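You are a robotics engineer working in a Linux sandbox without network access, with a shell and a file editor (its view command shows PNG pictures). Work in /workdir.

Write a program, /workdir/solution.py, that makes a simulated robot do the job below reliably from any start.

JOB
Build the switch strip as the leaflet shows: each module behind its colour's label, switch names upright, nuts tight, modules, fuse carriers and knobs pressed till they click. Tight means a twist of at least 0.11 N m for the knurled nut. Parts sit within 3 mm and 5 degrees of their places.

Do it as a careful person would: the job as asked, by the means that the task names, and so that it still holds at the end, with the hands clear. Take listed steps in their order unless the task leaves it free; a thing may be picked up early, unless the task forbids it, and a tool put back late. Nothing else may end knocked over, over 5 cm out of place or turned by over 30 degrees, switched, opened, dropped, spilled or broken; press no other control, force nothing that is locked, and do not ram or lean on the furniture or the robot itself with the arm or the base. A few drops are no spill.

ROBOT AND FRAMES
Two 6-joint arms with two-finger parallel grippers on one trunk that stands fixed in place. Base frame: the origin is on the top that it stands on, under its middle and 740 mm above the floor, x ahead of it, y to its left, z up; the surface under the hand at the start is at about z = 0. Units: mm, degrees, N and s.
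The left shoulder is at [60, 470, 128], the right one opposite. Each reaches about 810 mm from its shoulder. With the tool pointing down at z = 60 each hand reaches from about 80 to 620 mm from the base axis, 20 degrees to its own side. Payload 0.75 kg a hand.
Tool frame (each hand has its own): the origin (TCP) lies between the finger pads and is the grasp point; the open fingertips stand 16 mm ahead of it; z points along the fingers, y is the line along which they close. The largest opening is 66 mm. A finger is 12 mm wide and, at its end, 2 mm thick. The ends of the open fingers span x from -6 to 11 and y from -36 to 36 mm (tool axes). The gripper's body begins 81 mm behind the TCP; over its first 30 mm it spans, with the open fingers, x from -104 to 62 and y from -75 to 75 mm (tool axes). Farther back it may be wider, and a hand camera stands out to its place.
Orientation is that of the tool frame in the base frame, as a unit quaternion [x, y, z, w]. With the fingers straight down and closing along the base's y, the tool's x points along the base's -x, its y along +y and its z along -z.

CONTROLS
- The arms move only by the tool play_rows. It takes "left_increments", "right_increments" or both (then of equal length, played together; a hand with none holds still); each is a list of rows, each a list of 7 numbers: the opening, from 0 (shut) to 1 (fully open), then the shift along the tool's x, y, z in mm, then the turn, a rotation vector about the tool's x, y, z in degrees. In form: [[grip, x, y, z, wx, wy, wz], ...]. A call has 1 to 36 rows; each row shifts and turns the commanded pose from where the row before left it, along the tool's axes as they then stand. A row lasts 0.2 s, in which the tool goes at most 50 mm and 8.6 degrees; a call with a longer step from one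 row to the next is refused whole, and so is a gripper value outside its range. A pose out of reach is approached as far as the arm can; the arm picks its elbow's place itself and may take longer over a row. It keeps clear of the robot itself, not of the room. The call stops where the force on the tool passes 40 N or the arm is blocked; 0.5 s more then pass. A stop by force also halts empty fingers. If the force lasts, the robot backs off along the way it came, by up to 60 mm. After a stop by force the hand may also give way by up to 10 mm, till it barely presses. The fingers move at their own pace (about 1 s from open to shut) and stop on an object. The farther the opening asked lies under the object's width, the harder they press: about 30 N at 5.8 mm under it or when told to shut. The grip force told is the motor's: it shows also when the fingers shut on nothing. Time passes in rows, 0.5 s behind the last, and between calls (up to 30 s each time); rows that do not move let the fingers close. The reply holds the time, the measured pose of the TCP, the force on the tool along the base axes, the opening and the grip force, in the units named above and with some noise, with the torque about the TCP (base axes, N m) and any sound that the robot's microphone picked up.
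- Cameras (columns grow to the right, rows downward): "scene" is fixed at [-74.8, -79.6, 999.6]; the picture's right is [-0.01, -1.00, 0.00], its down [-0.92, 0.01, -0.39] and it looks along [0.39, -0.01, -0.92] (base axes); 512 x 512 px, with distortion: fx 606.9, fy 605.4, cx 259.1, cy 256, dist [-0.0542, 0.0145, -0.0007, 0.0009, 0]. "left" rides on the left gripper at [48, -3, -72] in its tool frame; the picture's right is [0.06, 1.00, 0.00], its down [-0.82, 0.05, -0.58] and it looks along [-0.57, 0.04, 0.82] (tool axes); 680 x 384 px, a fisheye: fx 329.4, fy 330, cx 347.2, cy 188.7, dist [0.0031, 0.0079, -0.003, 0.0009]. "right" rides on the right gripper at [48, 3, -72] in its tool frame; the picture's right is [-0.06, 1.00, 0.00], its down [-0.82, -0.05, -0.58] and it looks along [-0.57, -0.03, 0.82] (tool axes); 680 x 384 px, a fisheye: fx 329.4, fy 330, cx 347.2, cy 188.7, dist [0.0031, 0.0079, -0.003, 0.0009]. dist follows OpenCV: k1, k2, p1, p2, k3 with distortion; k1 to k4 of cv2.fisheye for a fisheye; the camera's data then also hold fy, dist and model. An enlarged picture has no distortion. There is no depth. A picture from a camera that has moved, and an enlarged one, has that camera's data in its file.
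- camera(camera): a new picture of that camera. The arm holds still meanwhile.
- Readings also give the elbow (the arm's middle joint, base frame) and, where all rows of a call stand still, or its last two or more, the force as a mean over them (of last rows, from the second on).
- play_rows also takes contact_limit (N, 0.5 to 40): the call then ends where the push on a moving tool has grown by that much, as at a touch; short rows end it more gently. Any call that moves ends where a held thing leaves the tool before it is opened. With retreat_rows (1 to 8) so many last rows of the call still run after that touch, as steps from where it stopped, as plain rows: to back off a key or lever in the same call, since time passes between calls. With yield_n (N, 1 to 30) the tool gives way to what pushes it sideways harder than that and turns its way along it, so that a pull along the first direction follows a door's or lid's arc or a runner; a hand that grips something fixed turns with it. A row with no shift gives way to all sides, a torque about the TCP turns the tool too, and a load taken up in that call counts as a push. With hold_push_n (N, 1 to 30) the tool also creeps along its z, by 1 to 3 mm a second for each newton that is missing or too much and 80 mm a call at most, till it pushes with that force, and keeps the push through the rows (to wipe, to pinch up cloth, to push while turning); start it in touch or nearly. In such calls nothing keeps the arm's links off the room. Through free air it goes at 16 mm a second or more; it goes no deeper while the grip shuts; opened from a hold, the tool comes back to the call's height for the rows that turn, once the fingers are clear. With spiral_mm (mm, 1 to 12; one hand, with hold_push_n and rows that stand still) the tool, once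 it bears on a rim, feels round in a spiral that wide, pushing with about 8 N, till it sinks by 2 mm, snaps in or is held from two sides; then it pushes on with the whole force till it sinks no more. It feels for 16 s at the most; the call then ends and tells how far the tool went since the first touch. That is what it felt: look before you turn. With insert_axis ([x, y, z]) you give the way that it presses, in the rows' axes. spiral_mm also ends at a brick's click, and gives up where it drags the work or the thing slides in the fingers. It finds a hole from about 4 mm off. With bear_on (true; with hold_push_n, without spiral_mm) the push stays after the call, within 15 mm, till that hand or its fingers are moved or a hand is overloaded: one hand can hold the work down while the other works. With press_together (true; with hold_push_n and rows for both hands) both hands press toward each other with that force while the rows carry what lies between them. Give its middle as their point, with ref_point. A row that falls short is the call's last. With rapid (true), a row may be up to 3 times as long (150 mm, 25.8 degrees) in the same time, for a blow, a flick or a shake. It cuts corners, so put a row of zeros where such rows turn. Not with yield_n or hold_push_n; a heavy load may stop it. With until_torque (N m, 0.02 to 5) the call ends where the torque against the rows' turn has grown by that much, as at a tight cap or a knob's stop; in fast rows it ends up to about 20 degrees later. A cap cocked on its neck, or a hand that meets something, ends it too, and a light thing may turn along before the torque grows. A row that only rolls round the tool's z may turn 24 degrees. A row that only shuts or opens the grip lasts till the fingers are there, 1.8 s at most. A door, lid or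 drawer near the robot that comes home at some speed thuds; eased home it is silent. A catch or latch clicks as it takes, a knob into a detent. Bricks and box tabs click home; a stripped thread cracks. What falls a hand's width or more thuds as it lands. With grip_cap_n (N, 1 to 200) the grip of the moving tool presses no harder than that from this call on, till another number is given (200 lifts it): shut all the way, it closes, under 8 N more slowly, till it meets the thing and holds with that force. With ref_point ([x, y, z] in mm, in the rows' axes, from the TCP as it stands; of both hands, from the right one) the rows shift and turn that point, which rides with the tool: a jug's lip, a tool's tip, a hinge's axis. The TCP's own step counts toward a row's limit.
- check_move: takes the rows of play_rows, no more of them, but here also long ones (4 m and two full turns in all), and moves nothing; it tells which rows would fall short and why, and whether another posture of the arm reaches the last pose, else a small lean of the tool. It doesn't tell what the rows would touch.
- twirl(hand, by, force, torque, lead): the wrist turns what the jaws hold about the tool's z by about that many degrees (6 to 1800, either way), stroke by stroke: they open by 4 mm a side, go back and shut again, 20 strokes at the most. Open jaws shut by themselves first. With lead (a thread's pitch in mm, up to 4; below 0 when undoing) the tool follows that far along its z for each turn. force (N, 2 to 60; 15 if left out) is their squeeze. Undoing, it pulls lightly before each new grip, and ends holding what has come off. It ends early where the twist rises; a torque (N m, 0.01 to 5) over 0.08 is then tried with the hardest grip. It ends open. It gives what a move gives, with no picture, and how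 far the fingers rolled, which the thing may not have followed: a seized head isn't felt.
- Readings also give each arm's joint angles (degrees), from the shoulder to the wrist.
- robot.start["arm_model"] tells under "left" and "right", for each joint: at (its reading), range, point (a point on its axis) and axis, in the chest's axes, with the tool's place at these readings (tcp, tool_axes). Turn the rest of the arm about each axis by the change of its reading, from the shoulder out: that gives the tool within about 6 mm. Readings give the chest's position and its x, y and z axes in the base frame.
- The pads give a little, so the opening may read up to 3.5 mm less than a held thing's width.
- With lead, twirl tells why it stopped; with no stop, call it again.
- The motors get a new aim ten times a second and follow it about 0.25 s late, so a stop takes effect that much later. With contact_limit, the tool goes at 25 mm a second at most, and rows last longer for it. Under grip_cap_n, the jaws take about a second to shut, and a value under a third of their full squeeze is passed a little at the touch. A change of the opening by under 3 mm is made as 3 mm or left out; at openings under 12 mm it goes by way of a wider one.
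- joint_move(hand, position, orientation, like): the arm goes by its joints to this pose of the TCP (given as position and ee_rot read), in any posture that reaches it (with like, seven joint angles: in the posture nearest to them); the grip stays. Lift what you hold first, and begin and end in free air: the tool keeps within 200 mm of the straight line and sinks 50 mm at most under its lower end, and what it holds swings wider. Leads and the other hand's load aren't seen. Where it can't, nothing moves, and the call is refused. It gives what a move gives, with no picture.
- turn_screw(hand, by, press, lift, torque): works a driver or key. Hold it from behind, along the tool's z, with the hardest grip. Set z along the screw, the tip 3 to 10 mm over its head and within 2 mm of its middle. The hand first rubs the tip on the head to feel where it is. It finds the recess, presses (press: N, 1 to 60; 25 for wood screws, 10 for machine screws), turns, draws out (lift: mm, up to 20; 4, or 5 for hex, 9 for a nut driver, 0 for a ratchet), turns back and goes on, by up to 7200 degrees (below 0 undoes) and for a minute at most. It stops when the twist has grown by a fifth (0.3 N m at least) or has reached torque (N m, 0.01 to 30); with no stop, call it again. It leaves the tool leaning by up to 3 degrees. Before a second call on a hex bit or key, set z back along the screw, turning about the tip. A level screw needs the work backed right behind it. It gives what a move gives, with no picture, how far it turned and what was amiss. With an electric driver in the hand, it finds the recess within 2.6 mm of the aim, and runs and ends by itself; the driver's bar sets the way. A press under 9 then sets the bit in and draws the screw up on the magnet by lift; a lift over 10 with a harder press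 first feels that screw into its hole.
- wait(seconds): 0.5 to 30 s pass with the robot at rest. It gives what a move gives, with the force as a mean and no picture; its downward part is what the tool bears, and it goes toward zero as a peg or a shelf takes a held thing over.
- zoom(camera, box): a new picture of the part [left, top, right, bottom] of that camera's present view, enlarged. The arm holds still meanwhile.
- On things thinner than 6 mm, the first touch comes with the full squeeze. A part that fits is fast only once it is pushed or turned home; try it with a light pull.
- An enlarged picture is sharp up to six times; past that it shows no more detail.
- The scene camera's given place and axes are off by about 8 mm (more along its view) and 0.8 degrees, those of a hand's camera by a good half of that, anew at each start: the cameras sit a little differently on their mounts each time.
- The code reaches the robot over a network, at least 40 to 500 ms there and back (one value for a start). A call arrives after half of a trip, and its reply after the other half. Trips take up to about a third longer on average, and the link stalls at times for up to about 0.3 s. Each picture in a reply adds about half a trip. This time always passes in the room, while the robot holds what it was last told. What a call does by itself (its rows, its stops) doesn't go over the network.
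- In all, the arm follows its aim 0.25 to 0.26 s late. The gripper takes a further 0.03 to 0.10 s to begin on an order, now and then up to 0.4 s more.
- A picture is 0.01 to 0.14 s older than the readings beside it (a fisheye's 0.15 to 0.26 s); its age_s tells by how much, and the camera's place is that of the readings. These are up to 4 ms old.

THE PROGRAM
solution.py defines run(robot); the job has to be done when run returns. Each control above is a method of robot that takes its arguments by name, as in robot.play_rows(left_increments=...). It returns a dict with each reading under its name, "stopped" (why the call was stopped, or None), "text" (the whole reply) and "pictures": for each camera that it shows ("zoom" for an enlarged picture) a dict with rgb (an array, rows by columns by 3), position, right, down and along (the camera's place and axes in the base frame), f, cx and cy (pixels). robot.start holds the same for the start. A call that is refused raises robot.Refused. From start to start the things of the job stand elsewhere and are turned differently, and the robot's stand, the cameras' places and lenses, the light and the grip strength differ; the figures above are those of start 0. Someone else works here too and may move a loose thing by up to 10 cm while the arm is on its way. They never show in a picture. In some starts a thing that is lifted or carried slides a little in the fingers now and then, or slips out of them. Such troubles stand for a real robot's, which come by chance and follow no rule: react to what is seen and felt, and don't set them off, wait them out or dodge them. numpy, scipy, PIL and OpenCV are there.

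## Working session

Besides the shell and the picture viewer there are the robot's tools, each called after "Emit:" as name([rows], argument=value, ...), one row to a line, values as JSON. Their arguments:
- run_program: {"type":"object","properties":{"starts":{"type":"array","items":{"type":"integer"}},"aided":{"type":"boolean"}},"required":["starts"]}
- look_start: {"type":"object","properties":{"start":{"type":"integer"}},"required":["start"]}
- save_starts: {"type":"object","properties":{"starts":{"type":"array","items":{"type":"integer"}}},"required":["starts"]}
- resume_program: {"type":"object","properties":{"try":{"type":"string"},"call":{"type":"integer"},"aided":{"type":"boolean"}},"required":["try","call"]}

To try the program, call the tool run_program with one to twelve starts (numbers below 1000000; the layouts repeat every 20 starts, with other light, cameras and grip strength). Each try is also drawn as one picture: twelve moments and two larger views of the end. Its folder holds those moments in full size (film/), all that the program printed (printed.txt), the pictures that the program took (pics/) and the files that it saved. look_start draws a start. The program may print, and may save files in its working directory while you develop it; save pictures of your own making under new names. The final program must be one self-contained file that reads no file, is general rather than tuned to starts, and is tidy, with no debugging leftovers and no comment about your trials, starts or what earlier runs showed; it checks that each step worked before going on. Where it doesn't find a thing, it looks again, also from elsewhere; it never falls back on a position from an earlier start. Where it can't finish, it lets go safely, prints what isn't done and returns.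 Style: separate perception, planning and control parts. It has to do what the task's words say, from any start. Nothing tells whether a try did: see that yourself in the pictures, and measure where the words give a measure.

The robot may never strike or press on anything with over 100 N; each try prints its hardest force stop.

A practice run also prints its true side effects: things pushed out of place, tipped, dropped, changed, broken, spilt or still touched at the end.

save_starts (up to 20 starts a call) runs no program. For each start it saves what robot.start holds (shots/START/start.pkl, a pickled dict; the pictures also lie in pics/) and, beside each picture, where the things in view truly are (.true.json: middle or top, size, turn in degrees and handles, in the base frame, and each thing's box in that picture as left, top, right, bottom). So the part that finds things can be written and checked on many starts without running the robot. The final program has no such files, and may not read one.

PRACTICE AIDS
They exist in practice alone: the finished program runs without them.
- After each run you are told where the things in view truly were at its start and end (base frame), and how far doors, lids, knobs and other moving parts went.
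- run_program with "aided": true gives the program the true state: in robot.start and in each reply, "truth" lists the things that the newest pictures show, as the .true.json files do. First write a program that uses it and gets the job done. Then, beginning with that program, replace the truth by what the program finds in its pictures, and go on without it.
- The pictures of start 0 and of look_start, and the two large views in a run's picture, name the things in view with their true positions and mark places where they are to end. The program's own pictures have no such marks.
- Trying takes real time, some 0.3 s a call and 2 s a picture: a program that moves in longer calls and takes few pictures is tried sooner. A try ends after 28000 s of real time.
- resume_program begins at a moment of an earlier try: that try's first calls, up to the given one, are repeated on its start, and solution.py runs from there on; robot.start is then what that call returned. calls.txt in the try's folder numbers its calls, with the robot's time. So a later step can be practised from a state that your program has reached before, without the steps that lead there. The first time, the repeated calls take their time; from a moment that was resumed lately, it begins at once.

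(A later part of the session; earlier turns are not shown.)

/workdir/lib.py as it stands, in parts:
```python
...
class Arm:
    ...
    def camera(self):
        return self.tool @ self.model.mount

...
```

```bash
cd /workdir && ls runs | sed 's/_start.*//' | uniq -c | awk '{printf "%s:%s ", $2,$1}'; echo; grep -h "stroke" runs/065_start224/text.txt | cut -c1-220; cat src/dev.py
```

```text
002:1 003:1 004:3 005:1 006:2 007:2 008:1 009:9 010:9 011:1 012:1 013:1 014:1 015:1 016:2 017:2 018:2 019:2 020:1 021:1 022:1 023:1 024:1 025:1 026:1 027:1 028:1 029:3 030:6 031:1 032:1 033:4 034:5 035:6 036:1 037:1 038:1 039:1 040:1 041:1 042:1 043:1 044:1 045:6 046:1 047:8 048:1 049:1 050:1 051:8 052:12 053:12 054:1 055:1 056:1 057:1 058:1 059:1 060:1 061:1 062:1 063:1 064:1 065:12 066:12 067:8 068:12 
 655 stroke r [-0.9  0.3 -4. ] 290 [-0.03, 0.13, 0.09] [] F [1.7 4.6 2.9] op 21.6  
 662 stroke r [-0.2 -0.6 -5.2] 290 [-0.1, -0.07, 0.13] [] F [ 0.5 -1.1  2.8] op 21.8  
 671 stroke r [-0.4  0.2 -5.1] 289 [0.04, -0.13, 0.16] [] F [-0.4  2.2 -4.3] op 21.4  
 678 stroke r [-0.5 -0.6 -4.5] 290 [0.07, 0.1, 0.12] [] F [-0.1 -0.2 -5.1] op 21.6  
 687 stroke r [-0.  -0.4 -2.2] 290 [-0.2, -0.05, 0.1] [] F [1.8 1.3 3. ] op 21.8  
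 694 stroke r [-0.7  0.5 -1.8] 289 [0.12, -0.06, 0.14] [] F [-0.7  1.7  1.9] op 21.4  
 704 stroke r [-0.5  0.4 -1.9] 290 [-0.08, -0.19, 0.15] [] F [1.6 1.  3.6] op 21.7  
 711 stroke r [-0.5 -0.4 -1.4] 215 [0.0, 0.08, -0.34] [] F [ 0.6 -0.5 -0.2] op 21.3 stopped in row 27 (right hand): the torque grew by the amount asked; the commanded pose is 
 721 stroke r [-3.  -0.7 -0.6] 7 [-0.04, 0.14, -0.13] [] F [-1.  -2.8  0.4] op 21.4 stopped in row 4 (right hand): the torque grew by the amount asked; the commanded pose is  
 753 stroke r [ 0.1  0.7 -5.8] 290 [-0.09, -0.07, 0.14] [] F [3.8 2.7 5.5] op 21.6  
 760 stroke r [-0.6  1.4 -5.6] 290 [-0.04, 0.03, 0.17] [] F [ 0.7 -0.7  5.8] op 21.4  
 766 stroke r [ 0.1  0.1 -6. ] 289 [0.05, -0.13, 0.18] [] F [ 1.2  0.2 -5.3] op 21.7  
 776 stroke r [-0.1  0.3 -4.3] 290 [-0.09, 0.09, 0.11] [] F [2.8 0.7 0. ] op 21.6  
 783 stroke r [-0.6  0.8 -3.2] 289 [-0.03, -0.02, 0.17] [] F [ 7.3  5.4 -0.1] op 21.4  
 790 stroke r [ 0.2 -0.  -2.2] 289 [-0.06, -0.26, 0.22] [] F [-2.1 -1.1  0.4] op 21.8  
 797 stroke r [-0.3  0.8 -3.3] 289 [0.02, -0.03, 0.18] [] F [5.6 2.1 1.2] op 21.4  
 803 stroke r [ 0.2 -0.2 -0.7] 213 [-0.02, 0.04, -0.26] [] F [ 0.7  1.7 -0.5] op 21.8 stopped in row 28 (right hand): the torque grew by the amount asked; the commanded pose is 
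 809 stroke r [-2.9 -0.4 -2.3] 3 [-0.02, 0.09, -0.26] [] F [ 0.4  1.9 -0.6] op 21.7 stopped in row 3 (right hand): the torque grew by the amount asked; the commanded pose is  


# ---- development logging
import pickle, time, traceback, os
np.set_printoptions(precision=1, suppress=True, linewidth=170)
U = np.array([1, 1, 1, DEG, DEG, DEG])
LOG, NOTES, TEXT = [], [], []
RESUME = open('/workdir/resume.txt').read().split() if os.path.exists('/workdir/resume.txt') else None
LAST_STEP = int(RESUME[2]) if RESUME and len(RESUME) > 2 else 6
BASE = int(RESUME[1]) if RESUME else 0
class Logged:
    def __init__(self, robot):
        self._r = robot; self.start = robot.start; self.Refused = robot.Refused
        if RESUME:
            self.start = {**pickle.load(open(f'/workdir/runs/{RESUME[0]}/log.pkl', 'rb'))[0][0][2], **{k: v for k, v in robot.start.items() if k not in ('pictures', 'arm_model')}}
            self.first = pickle.load(open(f'/workdir/runs/{RESUME[0]}/log.pkl', 'rb'))[0][0][2]
        LOG.append(('start', None, self.first if RESUME else robot.start))
    def __getattr__(self, name):
        f = getattr(self._r, name)
        def call(**kw):
            try:
                r = f(**kw)
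            except self.Refused as e:
                LOG.append((name, kw, dict(refused=str(e)))); raise
            lite = dict(r); lite['pictures'] = {c: {k: v for k, v in p.items() if k != 'rgb'} for c, p in r['pictures'].items()}
            LOG.append((name, kw, lite))
            return r
        return call
def note(*a): NOTES.append((len(LOG) - 1,) + a)
def log(*a): TEXT.append(f'{BASE + len(LOG) - 1:4d} ' + ' '.join(map(str, a)))
def say(tag, arm, *a):
    r = arm.reply; t = [l[:200] for l in r['text'].split('\n') if not l.startswith(('heard', 'left_', 'right_', 'right joints', 'left joints', 'chest', 'clock', 'stopped', 'truth'))]
    log(tag, arm.side[0], *a, 'F', arm.force, 'op', arm.opening, (r.get('stopped') or '')[:90], r.get('heard') or '', *t)
def trace(tag, view, kind, place, *a):
    log(tag, *a); note(tag, kind.name, view.camera, place)
    im = np.clip(view.image, 0, 255).astype(np.uint8)[:, :, ::-1].copy()
    for p in view.edge_points(kind.shape, inverse(view.camera) @ place)[1]: cv2.circle(im, (int(p[0] * 16), int(p[1] * 16)), 16, (255, 0, 255), -1, cv2.LINE_AA, 4)
    cv2.imwrite(f'o{BASE + len(LOG) - 1:04d}_{tag}.jpg', im)
KINDS = {k.name: k for k in SMALL_KINDS + (FASCIA,)}
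def checkpoint(job):
    w = job.world
    note('state', BASE + len(LOG) - 1, dict(strip=w.strip, leaflet=w.leaflet, filled=[(s.height, s.fast) for s in w.seats], out=[a.side for a in job.traffic.out],
         things=[[(r.kind.name, r.pose, r.support, r.scores, r.perched) for r in t.readings] for t in w.things],
         arms={a.side: (a.model.errors.copy(), a.model.stated_mount, a.white, a.lead.copy(), a.grip) for a in job.traffic.arms}))
    log('checkpoint')
def load_state(job, s):
    w = job.world; w.strip, w.leaflet = s['strip'], s['leaflet']
    job.steps = leaflet_steps(dict(zip(LEAFLET_COLOURS, POCKETS))); w.seats = sum(job.steps, [])
    for seat, f in zip(w.seats, s['filled']): seat.height, seat.fast = f if isinstance(f, tuple) else (0.0 if f else None, f)
    w.things = [Thing([Reading(KINDS[r[0]], *r[1:]) for r in t]) for t in s['things']]
    job.traffic.out = {a for a in job.traffic.arms if a.side in s['out']}
    for a in job.traffic.arms: a.model.errors, a.model.stated_mount, a.white, a.lead, a.grip = s['arms'][a.side]
def restore(job):
    if RESUME:
        load_state(job, [n[3] for n in pickle.load(open(f'/workdir/runs/{RESUME[0]}/log.pkl', 'rb'))[1] if n[1] == 'state' and n[2] <= BASE][-1])
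_survey = Job.survey
Job.survey = lambda self: self.steps or _survey(self)
_run = run
def run(robot):
    t = time.process_time()
    try:
        _run(Logged(robot))
    except Exception:
        print(traceback.format_exc()[-700:])
    pickle.dump((LOG, NOTES), open('log.pkl', 'wb'))
    open('text.txt', 'w').write('\n'.join(TEXT) + '\n')
    print('cpu %.0f' % (time.process_time() - t))
```

```bash
cd /workdir && cat runs/068_start251/printed.txt; cat runs/068_start244/printed.txt; cat tmp/w.py; cat tmp/l.py; cat tmp/mz.py; cat build.sh
```

```text
The switch strip is built.
red switch at -84 mm: it is no longer where it was
brass fascia at +0 mm: stopped in row 10 (right hand): the held thing left the tool; the commanded pose is now the measured one
brown fuse carrier at +28 mm: stopped in row 3 (right hand): the held thing left the tool; the commanded pose is now the measured one
brown fuse carrier at +28 mm: stopped in row 3 (right hand): the held thing left the tool; the commanded pose is now the measured one
brown fuse carrier at +28 mm: stopped in row 9 (right hand): the held thing left the tool; the commanded pose is now the measured one
brown fuse carrier at +28 mm: stopped in row 9 (right hand): the held thing left the tool; the commanded pose is now the measured one
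brown fuse carrier at +28 mm: stopped in row 9 (right hand): the held thing left the tool; the commanded pose is now the measured one
brown fuse carrier at +28 mm: stopped in row 9 (right hand): the held thing left the tool; the commanded pose is now the measured one
brown fuse carrier at +28 mm: stopped in row 9 (right hand): the held thing left the tool; the commanded pose is now the measured one
brown fuse carrier at +28 mm: stopped in row 9 (right hand): the held thing left the tool; the commanded pose is now the measured one
The switch strip is built.
from tmp.u import *
import lib
_R={}
def run_of(r):
    if r not in _R: _R[r]=pickle.load(open(f'runs/{r}/log.pkl','rb'))
    return _R[r]
def job_at(r,i):
    L,N=run_of(r)
    class R: start=L[0][2]
    job=Job(R); load_state(job,[n[3] for n in N if n[1]=='state' and n[2]<=i][-1])
    for a in job.traffic.arms: a._read([l[2] for l in L[:i+1] if l[0] in('play_rows','start') and 'refused' not in l[2]][-1])
    return job
def view_at(r,i,blockers=True):
    L,N=run_of(r); job=job_at(r,i); arm=[a for a in job.traffic.arms if a.side==L[i][1]['camera']][0]
    fingers=[p.placed(arm.tool) for s in(-1,1) for p in finger(s,arm.opening,1.0)]
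    return View(picof(r,i),arm.camera,fingers+(job.world.blockers() if blockers else []),arm.white),job,arm
def show(rs): return ' | '.join('%s z%.0f %.2f %s'%(x.kind.name[-7:],x.pose[2,2],x.support,{k:round(v) for k,v in x.scores.items()}) for x in rs)
def truth_at(r,i):
    L,N=run_of(r); return L[i][2].get('truth',[])
import pickle,sys,numpy as np
np.set_printoptions(precision=1,suppress=True,linewidth=200)
L,N=pickle.load(open(f'runs/{sys.argv[1]}/log.pkl','rb'))
base=int(sys.argv[4]) if len(sys.argv)>4 else 0
for i in range(int(sys.argv[2])-base,int(sys.argv[3])-base+1):
    n,kw,r=L[i]
    if n!='play_rows': print(i+base,n); continue
    s='left' if 'left_increments' in kw else 'right'; rows=np.array(kw[s+'_increments'])
    if 'refused' in r: print(i+base,'refused',r['refused'][:150]); continue
    print(i+base,s[0],len(rows),'g%.0f'%(rows[-1,0]*66),rows[:,1:].sum(0),'->',np.array(r[s+'_position']),'j',np.array(r[s+'_joint angles'])[[0,1,3,4,5,6]].round().astype(int),'F',np.array(r[s+'_ft_force']).round().astype(int),'op',r[s+'_opening'],(r['stopped'] or '')[:80],r.get('heard') or '')
"""montage of the zooms of a clean run between two calls: RUN a b [W]"""
import json,glob,sys
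from PIL import Image, ImageDraw
r,a,b=sys.argv[1],int(sys.argv[2]),int(sys.argv[3]); W=int(sys.argv[4]) if len(sys.argv)>4 else 200
calls=[l.split() for l in open(f'runs/{r}/calls.txt')]
zooms=[(int(c[0]),float(c[1])) for c in calls if c[3]=='zoom']
fs=sorted(glob.glob(f'runs/{r}/pics/*zoom*.json'),key=lambda f:int(f.split('/')[-1].split('_')[0]))
sel=[(n,t,f) for (n,t),f in zip(zooms,fs) if a<=n<=b]; K=1600//W
im=Image.new('RGB',(W*K,W*((len(sel)+K-1)//K)))
for k,(n,t,f) in enumerate(sel):
    p=Image.open(f.replace('.json','.png')).convert('RGB'); p.thumbnail((W,W)); ImageDraw.Draw(p).text((2,2),f'{n} {t:.0f} '+str([round(x) for x in json.load(open(f))['position']]),fill=(255,0,0)); im.paste(p,(k%K*W,k//K*W))
im.save('tmp/m.png')
#!/bin/bash
# build.sh [job file] : dev build
cat src/a_*.py src/b_*.py src/c_*.py src/d_*.py $(ls src/e_*.py 2>/dev/null) src/f_*.py ${@:-src/g_job.py} src/dev.py > solution.py
cp solution.py lib.py
python3 -m py_compile solution.py
```

```bash
cd /workdir && cat > tmp/n0.py <<'EOF'
import re,glob,sys
import numpy as np
tot=[]
for d in sorted(glob.glob('runs/0[3-6]*_start*/text.txt')):
    r=d.split('/')[1]
    if int(r[:3])<33: continue
    seq=[];last=None;out=[]
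    for l in open(d):
        m=re.match(r'\s*(\d+) stroke (\w) \[(.*?)\] (-?\d+) \[(.*?)\] (\[.*?\]) F',l)
        if m:
            seq.append((int(m[1]),m[2],int(m[4]),float(m[5].split(',')[2]),'stopped' in l, m[6], float(m[3].split()[2])))
        elif 'checkpoint' in l and seq:
            out.append(seq);seq=[]
    for s in out:
        t=sum(x[2] for x in s); tot.append(t)
        flag = '' if 2150<t<2400 and len(s) in (9,10) else ' <<<'
        if flag or len(sys.argv)>1:
            print(r,s[0][0],s[0][1],t,' '.join(f"{x[2]}{'!' if x[4] else ''}({x[3]:.2f})" for x in s),s[-1][5],flag)
print(len(tot)); print(np.histogram(tot,bins=np.arange(1500,3200,50)))
EOF
python3 tmp/n0.py | cut -c1-260
```

```text
035_start15 655 l 2261 290(0.13) 289(0.15) 290(0.10) 289(0.11) 289(0.11) 289(0.12) 290(0.13) 213!(-0.24) 19(0.24) 2!(-0.14) 1!(-0.20) [(49.0, 10.0)]  <<<
045_start106 699 r 2261 290(0.18) 289(0.14) 290(0.15) 290(0.11) 290(0.12) 289(0.08) 290(0.16) 208!(0.02) 20(0.10) 3!(-0.16) 2!(-0.12) []  <<<
053_start214 751 r 2343 289(0.17) 289(0.13) 289(0.16) 289(0.16) 289(0.15) 289(0.15) 289(0.08) 268!(-0.04) 20(0.24) 29!(-0.19) 3!(-0.20) []  <<<
053_start216 705 l 2282 289(0.14) 289(0.13) 289(0.11) 289(0.13) 289(0.15) 289(0.15) 289(0.13) 212!(-0.29) 20(0.25) 3!(-0.29) 20(0.26) 3!(-0.22) 1!(-0.27) []  <<<
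065_start234 739 r 2390 290(0.10) 289(0.22) 289(0.20) 289(0.13) 289(0.11) 289(0.22) 289(0.18) 232!(-0.25) 19(0.24) 23!(-0.25) 19(0.20) 25!(-0.21) 20(0.22) 24!(-0.18) 4!(-0.12) []  <<<
110
(array([ 0,  0,  0,  0,  0,  0,  0,  0,  0,  0,  0,  0,  0,  0, 62, 43,  4,
        1,  0,  0,  0,  0,  0,  0,  0,  0,  0,  0,  0,  0,  0,  0,  0]), array([1500, 1550, 1600, 1650, 1700, 1750, 1800, 1850, 1900, 1950, 2000,
       2050, 2100, 2150, 2200, 2250, 2300, 2350, 2400, 2450, 2500, 2550,
       2600, 2650, 2700, 2750, 2800, 2850, 2900, 2950, 3000, 3050, 3100,
       3150]))
```

```bash
cd /workdir && sed -n 615,640p runs/068_start251/calls.txt | tr '\n' ';'; echo; sed -n 700,800p runs/068_start251/calls.txt | awk '{printf "%s:%.1f%s ", $1, $2-p, ($4=="zoom"?"z":""); p=$2}'; echo; cat > solution.py <<'EOF'
def show(tag, r):
    print(tag, r.get('stopped'))
    for s in ('left', 'right'):
        print('  ', s, r[s+'_position'], r[s+'_joint angles'], r[s+'_ft_force'], r[s+'_ft_torque'], r[s+'_opening'])
    print('  ', [(t['name'], t['centre'], t.get('yaw')) for t in r.get('truth', []) if 'nut' in t['name'] or 'fascia' in t['name']])
def run(robot):
    r = robot.start; show('start', r)
    s = min(('left', 'right'), key=lambda s: r[s+'_position'][2])
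    for k in range(4):
        r = robot.play_rows(**{s+'_increments': [[0,0,0,0,0,0,2.5]]*12}, until_torque=0.135); show('turn', r)
    r = robot.play_rows(**{s+'_increments': [[0,0,0,0,0,0,2.5]]*30}, until_torque=0.3); show('turn', r)
    r = robot.camera(camera=s); show('cam', {**robot.start, **r})
EOF
```

```text
615 1585.1 s play_rows;616 1587.4 s play_rows;617 1588.8 s play_rows;618 1590.4 s play_rows;619 1598.5 s play_rows;620 1599.6 s play_rows;621 1600.0 s zoom;622 1602.2 s play_rows;623 1603.7 s play_rows;624 1605.2 s play_rows;625 1608.9 s play_rows;626 1610.2 s play_rows;627 1611.9 s play_rows;628 1613.6 s play_rows;629 1614.8 s play_rows;630 1621.2 s play_rows;631 1623.3 s play_rows;632 1625.6 s play_rows;633 1627.7 s play_rows;634 1629.2 s play_rows;635 1630.5 s play_rows;636 1638.4 s play_rows;637 1640.7 s play_rows;638 1644.6 s play_rows;639 1645.7 s play_rows;640 1647.2 s play_rows;
700:1818.6 701:1.9 702:7.4 703:6.8 704:0.4z 705:1.8 706:2.1 707:2.3 708:1.5 709:1.4 710:1.4 711:1.8 712:5.1 713:0.4z 714:2.4 715:2.1 716:1.5 717:3.7 718:8.1 719:1.3 720:1.3 721:1.7 722:1.3 723:8.2 724:2.2 725:1.3 726:2.2 727:2.4 728:1.6 729:1.3 730:12.7 731:1.3 732:4.2 733:1.0 734:1.6 735:1.5 736:1.5 737:1.3 738:12.3 739:1.3 740:4.0 741:1.1 742:1.7 743:1.5 744:1.3 745:11.9 746:1.2 747:3.9 748:1.1 749:1.5 750:1.3 751:13.8 752:1.3 753:4.0 754:1.1 755:1.5 756:1.5 757:1.4 758:1.3 759:13.5 760:1.3 761:3.8 762:1.2 763:1.5 764:1.3 765:11.9 766:1.5 767:3.9 768:1.1 769:1.5 770:1.5 771:1.4 772:1.3 773:13.1 774:1.3 775:3.9 776:1.2 777:1.6 778:1.5 779:1.5 780:10.5 781:1.3 782:3.1 783:1.1 784:1.7 785:1.5 786:1.4 787:1.3 788:1.9 789:9.5 790:0.4z 791:1.8 792:2.3 793:2.3 794:1.7 795:1.4 796:1.6 797:3.9 798:0.4z 799:2.0 800:1.8 
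```

Emit:
resume_program(try="068_start251", call=699, aided=true)

```text
start 251: the program ran to its end; ended at 1833 s after 6 calls; force stops 0; side effects: none; picture: runs/069_start251/film.png
truly, at the start (base frame, mm): brass fascia middle [467.0, -112.0, 7.0], turned 86.0 degrees; red switch module middle [369.0, -331.0, 20.0], turned -115.0 degrees; yellow switch module middle [414.0, 87.0, 20.0], turned -61.0 degrees; blue switch module middle [140.0, 127.0, 12.0], turned -111.0 degrees; green switch module middle [233.0, 88.0, 12.0], turned 42.0 degrees; white pilot lamp middle [170.0, -167.0, 12.0], turned 140.0 degrees; orange fuse holder middle [507.0, 143.0, 12.0], turned -125.0 degrees; brown fuse holder middle [105.0, -317.0, 12.0], turned 144.0 degrees; black dimmer module middle [282.0, -350.0, 30.0], turned -67.0 degrees; teal dimmer module middle [362.0, 200.0, 30.0], turned -101.0 degrees; orange fuse carrier middle [275.0, -282.0, 14.0], turned -63.0 degrees; brown fuse carrier middle [280.0, -73.0, 14.0], turned -83.0 degrees; knurled nut middle [260.0, 15.0, 5.0], turned -92.0 degrees; knurled nut middle [301.0, -13.0, 5.0], turned -88.0 degrees; dimmer knob middle [232.0, -99.0, 9.0], turned -103.0 degrees; dimmer knob middle [299.0, -154.0, 9.0], turned -95.0 degrees
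truly, at the end (base frame, mm): brass fascia middle [350.0, -100.0, 38.0], turned 90.0 degrees; red switch module middle [350.0, -16.0, 28.0], turned -90.0 degrees; yellow switch module middle [350.0, -44.0, 28.0], turned -90.0 degrees; blue switch module middle [350.0, -156.0, 28.0], turned -90.0 degrees; green switch module middle [350.0, -184.0, 28.0], turned -90.0 degrees; white pilot lamp middle [350.0, -100.0, 28.0], turned 89.0 degrees; orange fuse holder middle [350.0, -72.0, 26.0], turned -90.0 degrees; brown fuse holder middle [350.0, -128.0, 26.0], turned 90.0 degrees; black dimmer module middle [349.0, 30.0, 39.0], turned -90.0 degrees; teal dimmer module middle [350.0, -230.0, 38.0], turned 91.0 degrees; orange fuse carrier middle [350.0, -72.0, 42.0], turned -90.0 degrees; brown fuse carrier middle [350.0, -128.0, 42.0], turned -90.0 degrees; knurled nut middle [349.0, 30.0, 50.0], turned -2.0 degrees; knurled nut middle [301.0, -13.0, 5.0], turned -88.0 degrees; dimmer knob middle [232.0, -99.0, 9.0], turned -103.0 degrees; dimmer knob middle [299.0, -154.0, 9.0], turned -95.0 degrees
93.3, -1.5] [2.4, -0.5, 0.9] [0.03, 0.06, 0.01] 65.9
   [('brass fascia', [350.0, -100.0, 37.0], 90.0), ('knurled nut', [350.0, 30.0, 49.0], 0.0), ('knurled nut', [301.0, -13.0, 5.0], -88.0)]
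turn stopped in row 3 (left hand): the torque grew by the amount asked; the commanded pose is now the measured one
   left [353.8, 38.5, 62.5] [56.0, 38.6, 0.0, 63.6, -0.6, 79.2, 127.2] [-2.0, 3.6, 0.2] [-0.11, 0.01, -0.18] 21.6
   right [299.5, -483.1, 247.0] [-4.5, -22.7, 0.0, 109.1, 1.6, 93.3, -1.5] [1.6, 0.5, 0.7] [-0.01, 0.09, 0.0] 65.9
   [('brass fascia', [349.0, -100.0, 37.0], 90.0), ('knurled nut', [350.0, 30.0, 49.0], -1.0), ('knurled nut', [301.0, -13.0, 5.0], -88.0)]
turn stopped in row 3 (left hand): the torque grew by the amount asked; the commanded pose is now the measured one
   left [354.0, 38.9, 62.5] [56.0, 38.6, 0.0, 63.6, -0.7, 79.3, 126.2] [-1.1, 3.4, -0.2] [-0.14, 0.01, -0.15] 21.6
   right [299.5, -483.1, 247.0] [-4.5, -22.7, 0.0, 109.1, 1.6, 93.3, -1.5] [2.0, 0.5, 1.8] [-0.02, 0.09, 0.03] 65.9
   [('brass fascia', [349.0, -100.0, 37.0], 90.0), ('knurled nut', [350.0, 30.0, 49.0], -2.0), ('knurled nut', [301.0, -13.0, 5.0], -88.0)]
turn stopped in row 3 (left hand): the torque grew by the amount asked; the commanded pose is now the measured one
   left [354.0, 38.6, 62.4] [56.0, 38.6, 0.0, 63.6, -0.7, 79.2, 124.3] [-2.0, 3.2, -0.9] [-0.13, 0.02, -0.15] 21.6
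   right [299.5, -483.1, 247.0] [-4.5, -22.7, 0.0, 109.1, 1.6, 93.3, -1.5] [2.1, 0.4, 1.6] [0.0, 0.08, -0.02] 65.9
   [('brass fascia', [349.0, -100.0, 37.0], 90.0), ('knurled nut', [350.0, 30.0, 49.0], -2.0), ('knurled nut', [301.0, -13.0, 5.0], -88.0)]
turn stopped in row 26 (left hand): the held thing left the tool; the commanded pose is now the measured one
   left [369.1, 45.1, 65.7] [54.5, 38.6, 0.0, 62.9, -1.4, 79.2, 61.0] [-1.6, 2.6, -0.3] [-0.1, -0.01, -0.06] 0.0
   right [299.5, -483.1, 247.0] [-4.5, -22.7, 0.0, 109.1, 1.6, 93.3, -1.5] [0.7, -0.4, 0.3] [0.0, 0.08, 0.0] 65.9
   [('brass fascia', [350.0, -100.0, 38.0], 90.0), ('knurled nut', [349.0, 30.0, 50.0], -2.0), ('knurled nut', [301.0, -13.0, 5.0], -88.0)]
cam None
   left [353.5, 38.5, 62.5] [56.0, 38.6, 0.0, 63.6, -0.5, 79.3, 131.2] [-2.8, 2.6, 0.2] [-0.22, 0.0, -0.23] 21.4
   right [299.5, -483.1, 247.0] [-4.5, -22.7, 0.0, 109.1, 1.6, 93.3, -1.5] [0.9, -0.2, 0.4] [0.04, 0.1, 0.01] 65.9
   [('brass fascia', [350.0, -100.0, 38.0], 90.0), ('knurled nut', [349.0, 30.0, 50.0], -2.0), ('knurled nut', [301.0, -13.0, 5.0], -88.0)]
```

```bash
cd /workdir && python3 tmp/mz.py 068_start244 600 1010 260
```

```text
(no output)
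```

View /workdir/tmp/m.png

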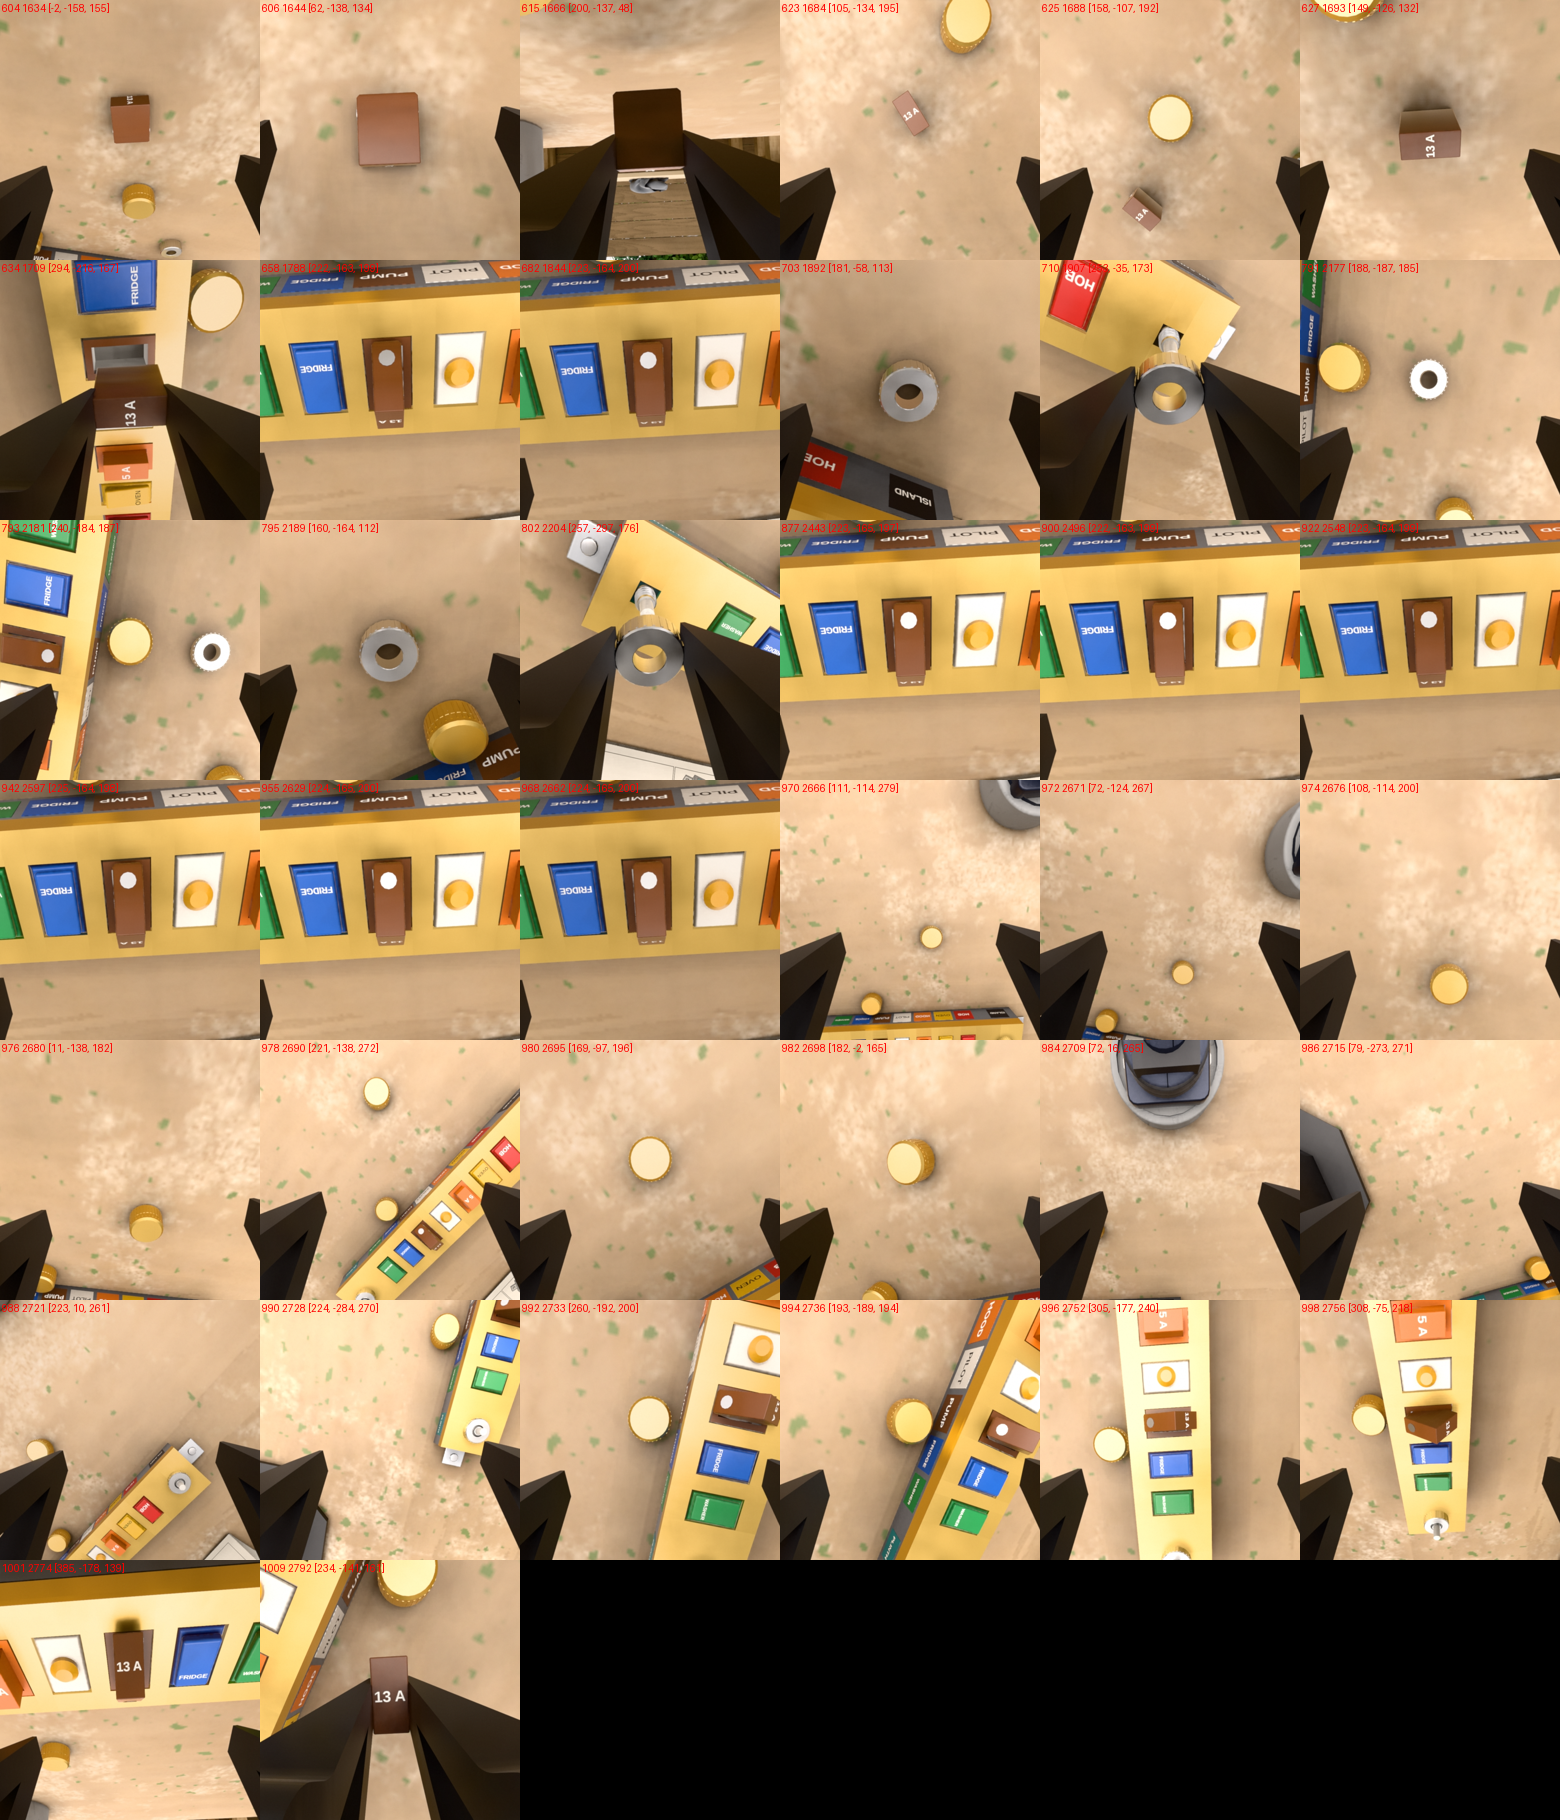

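```bash
cd /workdir && sed -n 20,200p src/c_perception.py
```

```text
@dataclass
class Match:
    """A shape fitted to a picture."""
    seen: np.ndarray          # its pose in the camera's frame
    support: float = 0.0      # share of its visible edge points that lie on an edge of the picture
    count: int = 0            # number of those points
    information: np.ndarray = field(default_factory=lambda: np.eye(6) * 1e-6)

    @property
    def merit(self):
        return (self.support - 0.4) * self.count


class View:
    """An enlarged (pinhole) picture, the true pose of its camera and the solids known to be in the way."""

    def __init__(self, picture, camera, blockers=(), white=np.ones(3)):
        self.camera = camera
        self.focal = picture["f"]
        self.centre = np.array([picture["cx"], picture["cy"]]) - 0.5
        rgb = picture["rgb"].astype(np.float32)
        self.image = cv2.GaussianBlur(rgb, (0, 0), 1.0)
        self.linear = cv2.GaussianBlur((rgb / 255) ** 2.2, (0, 0), 1.0)
        self.size = np.array(rgb.shape[1::-1])
        self.blocked = np.zeros(rgb.shape[:2], np.uint8)
        self.tint = white
        self.block(blockers)

    def block(self, solids):
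        for solid in solids:
            cv2.fillConvexPoly(self.blocked, self.silhouette(solid).round().astype(np.int32), 1)
        self.white = self.tint * np.median(np.append(self.linear[..., 1][self.blocked == 0], 0.4))
        self._grains = {}

    def pixels(self, points):
        """Picture coordinates of points given in the camera's frame."""
        return self.focal * points[..., :2] / np.maximum(points[..., 2:], 1e-3) + self.centre

    def on_plane(self, pixels, height):
        """Where the lines of sight through pixels meet the level plane at a height."""
        pixels = np.asarray(pixels, float)
        rays = np.concatenate([(pixels - self.centre) / self.focal, np.ones(pixels.shape[:-1] + (1,))], -1)
        rays = rays @ self.camera[:3, :3].T
        eye = self.camera[:3, 3]
        return eye + rays * (height - eye[2]) / np.minimum(rays[..., 2:], -1e-3)

    @staticmethod
    def sample(image, pixels):
        flat = pixels.reshape(-1, pixels.shape[-2], 2).astype(np.float32)
        values = cv2.remap(image, flat, None, cv2.INTER_LINEAR)
        return values.reshape(pixels.shape[:-1] + image.shape[2:])

    def silhouette(self, solid):
        """Outline in the picture of a solid given in the base frame."""
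        ends = apply(inverse(self.camera), solid.ends)
        ends = ends[(ends[..., 2] > NEAREST).any(1)]
        if len(ends) == 0:
            return np.full((1, 2), -1, np.float32)
        way = ends[:, ::-1] - ends
        ends = ends + way * (np.maximum(NEAREST - ends[..., 2:], 0) / np.maximum(way[..., 2:], 1e-9))
        return cv2.convexHull(self.pixels(ends.reshape(-1, 3)).astype(np.float32))[:, 0]

    def shows(self, points, border=4):
        """Which points (camera frame) lie in the picture and clear of the blockers."""
        pixels = self.pixels(points)
        free = (pixels > border).all(1) & (pixels < self.size - 1 - border).all(1) & (points[:, 2] > NEAREST)
        columns, rows = pixels[free].round().astype(int).T
        free[free] = self.blocked[rows, columns] == 0
        return free

    def footprint(self):
        """Corners of the stretch of table that the picture shows from not too flat an angle."""
        corners = self.on_plane(self.size * np.array([(0, 0), (0, 1), (1, 0), (1, 1)]), 0)[:, :2]
        eye, radius = self.camera[:2, 3], 0.9 * self.camera[2, 3]
        return np.maximum(corners.min(0), eye - radius), np.minimum(corners.max(0), eye + radius)

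    def edge_points(self, shape, seen):
        """The shape's visible edge points: their indices, pixels and the edges' normals in the picture."""
        index = shape.seen_from(inverse(seen)[:3, 3])
        index = index[self.shows(apply(seen, shape.points[index]))]
        points = apply(seen, shape.points[index])
        pixels = self.pixels(points)
        along = self.pixels(points + 0.1 * shape.tangents[index] @ seen[:3, :3].T) - pixels
        broadside = norm(along) > 0.02 * self.focal / points[:, 2]
        along = along[broadside] / norm(along[broadside])[:, None]
        return index[broadside], pixels[broadside], along[:, ::-1] * (-1, 1)

    def _slopes(self, image, pixels, normals, steps):
        line = pixels[:, None] + normals[:, None] * steps[..., None]
        side = normals[:, None, ::-1] * (1.5, -1.5)
        profile = sum(self.sample(image, line + k * side) for k in (-1, 0, 1))
        return norm(profile[:, 2:] - profile[:, :-2]) / 6

    def nearest_edges(self, pixels, normals, reach):
        """Distance along each normal to the likeliest edge within reach, and that edge's strength."""
        def summit(a, b, c):
            return np.clip(0.5 * (a - c) / np.minimum(a - 2 * b + c, -1e-6), -1, 1)

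        steps = np.arange(-reach - 2, reach + 3)
        slope = self._slopes(self.image, pixels, normals, steps)
        inner, steps = slope[:, 1:-1], steps[2:-2]
        merit = np.where((inner >= slope[:, :-2]) & (inner > slope[:, 2:]), np.minimum(inner, 12 + 0.1 * inner), 0)
        merit = merit * np.exp(-0.5 * (steps / (0.6 * reach)) ** 2)
        rows, best = np.arange(len(pixels)), merit.argmax(1)
        distance = steps[best] + summit(*(slope[rows, best + k] for k in range(3)))
        if reach <= 3:
            # A lens blurs light, not pixel values: only in linear light does an edge keep its place.
            fine = self._slopes(self.linear, pixels, normals, distance[:, None] + np.arange(-2, 3))
            distance = distance + summit(*np.log(fine + 1e-6).T)
        return distance, np.where(merit.max(1) > 0, inner[rows, best], 0)

    def fit(self, shape, seen, spread, reaches=(10, 7, 5, 3, 2, 2), prior=None):
        """Draws a shape onto the picture's edges. spread: how far (mm, degrees; along and about the shape's
        axes) it is expected to lie from prior, which is where it starts unless given."""
        prior = seen if prior is None else prior
        stiffness = (spread * MM_AND_DEG) ** -2
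        for reach in reaches:
            index, pixels, normals = self.edge_points(shape, seen)
            if len(index) < 12:
                return Match(seen)
            distance, strength = self.nearest_edges(pixels, normals, reach)
            targets, own = pixels + normals * distance[:, None], shape.points[index]
            trust = np.clip((strength - 1.5) / 6, 0, 1)
            for tolerance in (0.5, 0.3, 0.2):
                points = apply(seen, own)
                misses = ((targets - self.pixels(points)) * normals).sum(1)
                pull = np.c_[normals, -(normals * points[:, :2]).sum(1) / points[:, 2]] * self.focal / points[:, 2:]
                pull = pull @ seen[:3, :3]
                jacobian = np.c_[pull, np.cross(own, pull)]
                weights = trust / (1 + (misses / (reach * tolerance)) ** 2) ** 2 * 4 / reach ** 2
                information = jacobian.T @ (jacobian * weights[:, None])
                gradient = jacobian.T @ (weights * misses) + stiffness * offset(seen, prior)
                seen = nudge(seen, np.linalg.solve(information + np.diag(stiffness), gradient))
        support = (trust * np.exp(-0.5 * (misses / np.maximum(0.9, 0.25 * self.focal / points[:, 2])) ** 2)).mean()
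        return Match(seen, float(support), len(index), information + np.eye(6) * 1e-6)

    def grain(self, blur):
        if blur not in self._grains:
            self._grains[blur] = grain_of(self.image, blur) * (self.blocked == 0)[..., None]
        return self._grains[blur]

    def colours(self, shape, seen, probes):
        """Colours, as if lit from above, at those probes (points with normals) of a shape that are in view.

        A fourth column tells whether a channel is burnt out, which shifts the hue and pales the colour."""
        eye = inverse(seen)[:3, 3]
        sight = eye - probes[:, :3]
        probes = probes[(sight * probes[:, 3:]).sum(1) > 0.3 * norm(sight)]
        probes = probes[~shape.hides(eye, probes[:, :3]) & self.shows(apply(seen, probes[:, :3]))]
        if len(probes) == 0:
            return np.zeros((0, 4))
        light = 0.47 + 0.53 * np.maximum(probes[:, 3:] @ (self.camera @ seen)[2, :3], 0)
        values = self.sample(self.linear, self.pixels(apply(seen, probes[:, :3])))
        return np.c_[values / self.white / light[:, None], values.max(1) > 0.94]

    def scan(self, shape, seen, trials, blur, most=200):
        """How well the edges that the shape shows at pose seen line up with the picture's at each trial."""
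        index = shape.seen_from(inverse(seen)[:3, 3])
        index = index[np.linspace(0, len(index) - 1, min(most, len(index))).astype(int)]
        own, tangents = shape.points[index].astype(np.float32), shape.tangents[index].astype(np.float32)
        scores = []
        for first in range(0, len(trials), 2000):
            batch = trials[first:first + 2000].astype(np.float32)
            points = apply(batch, own)
            along = tangents @ np.swapaxes(batch[:, :3, :3], 1, 2)
            u = along[..., 0] * points[..., 2] - points[..., 0] * along[..., 2]
            v = along[..., 1] * points[..., 2] - points[..., 1] * along[..., 2]
            grain = self.sample(self.grain(blur), self.pixels(points))
            agreement = (grain[..., 0] * (v * v - u * u) - grain[..., 1] * 2 * u * v) / (u * u + v * v + 1e-9)
            scores.append(agreement.mean(1))
        return np.concatenate(scores)


def best_apart(scores, places, count):
    """Indices of the best scores whose places (scaled) lie at least 1 apart."""
    scores, chosen = scores.copy(), []
    while len(chosen) < count and scores.max() > -np.inf:
        chosen.append(scores.argmax())
        scores[norm(places - places[chosen[-1]]) < 1] = -np.inf
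    return chosen
```

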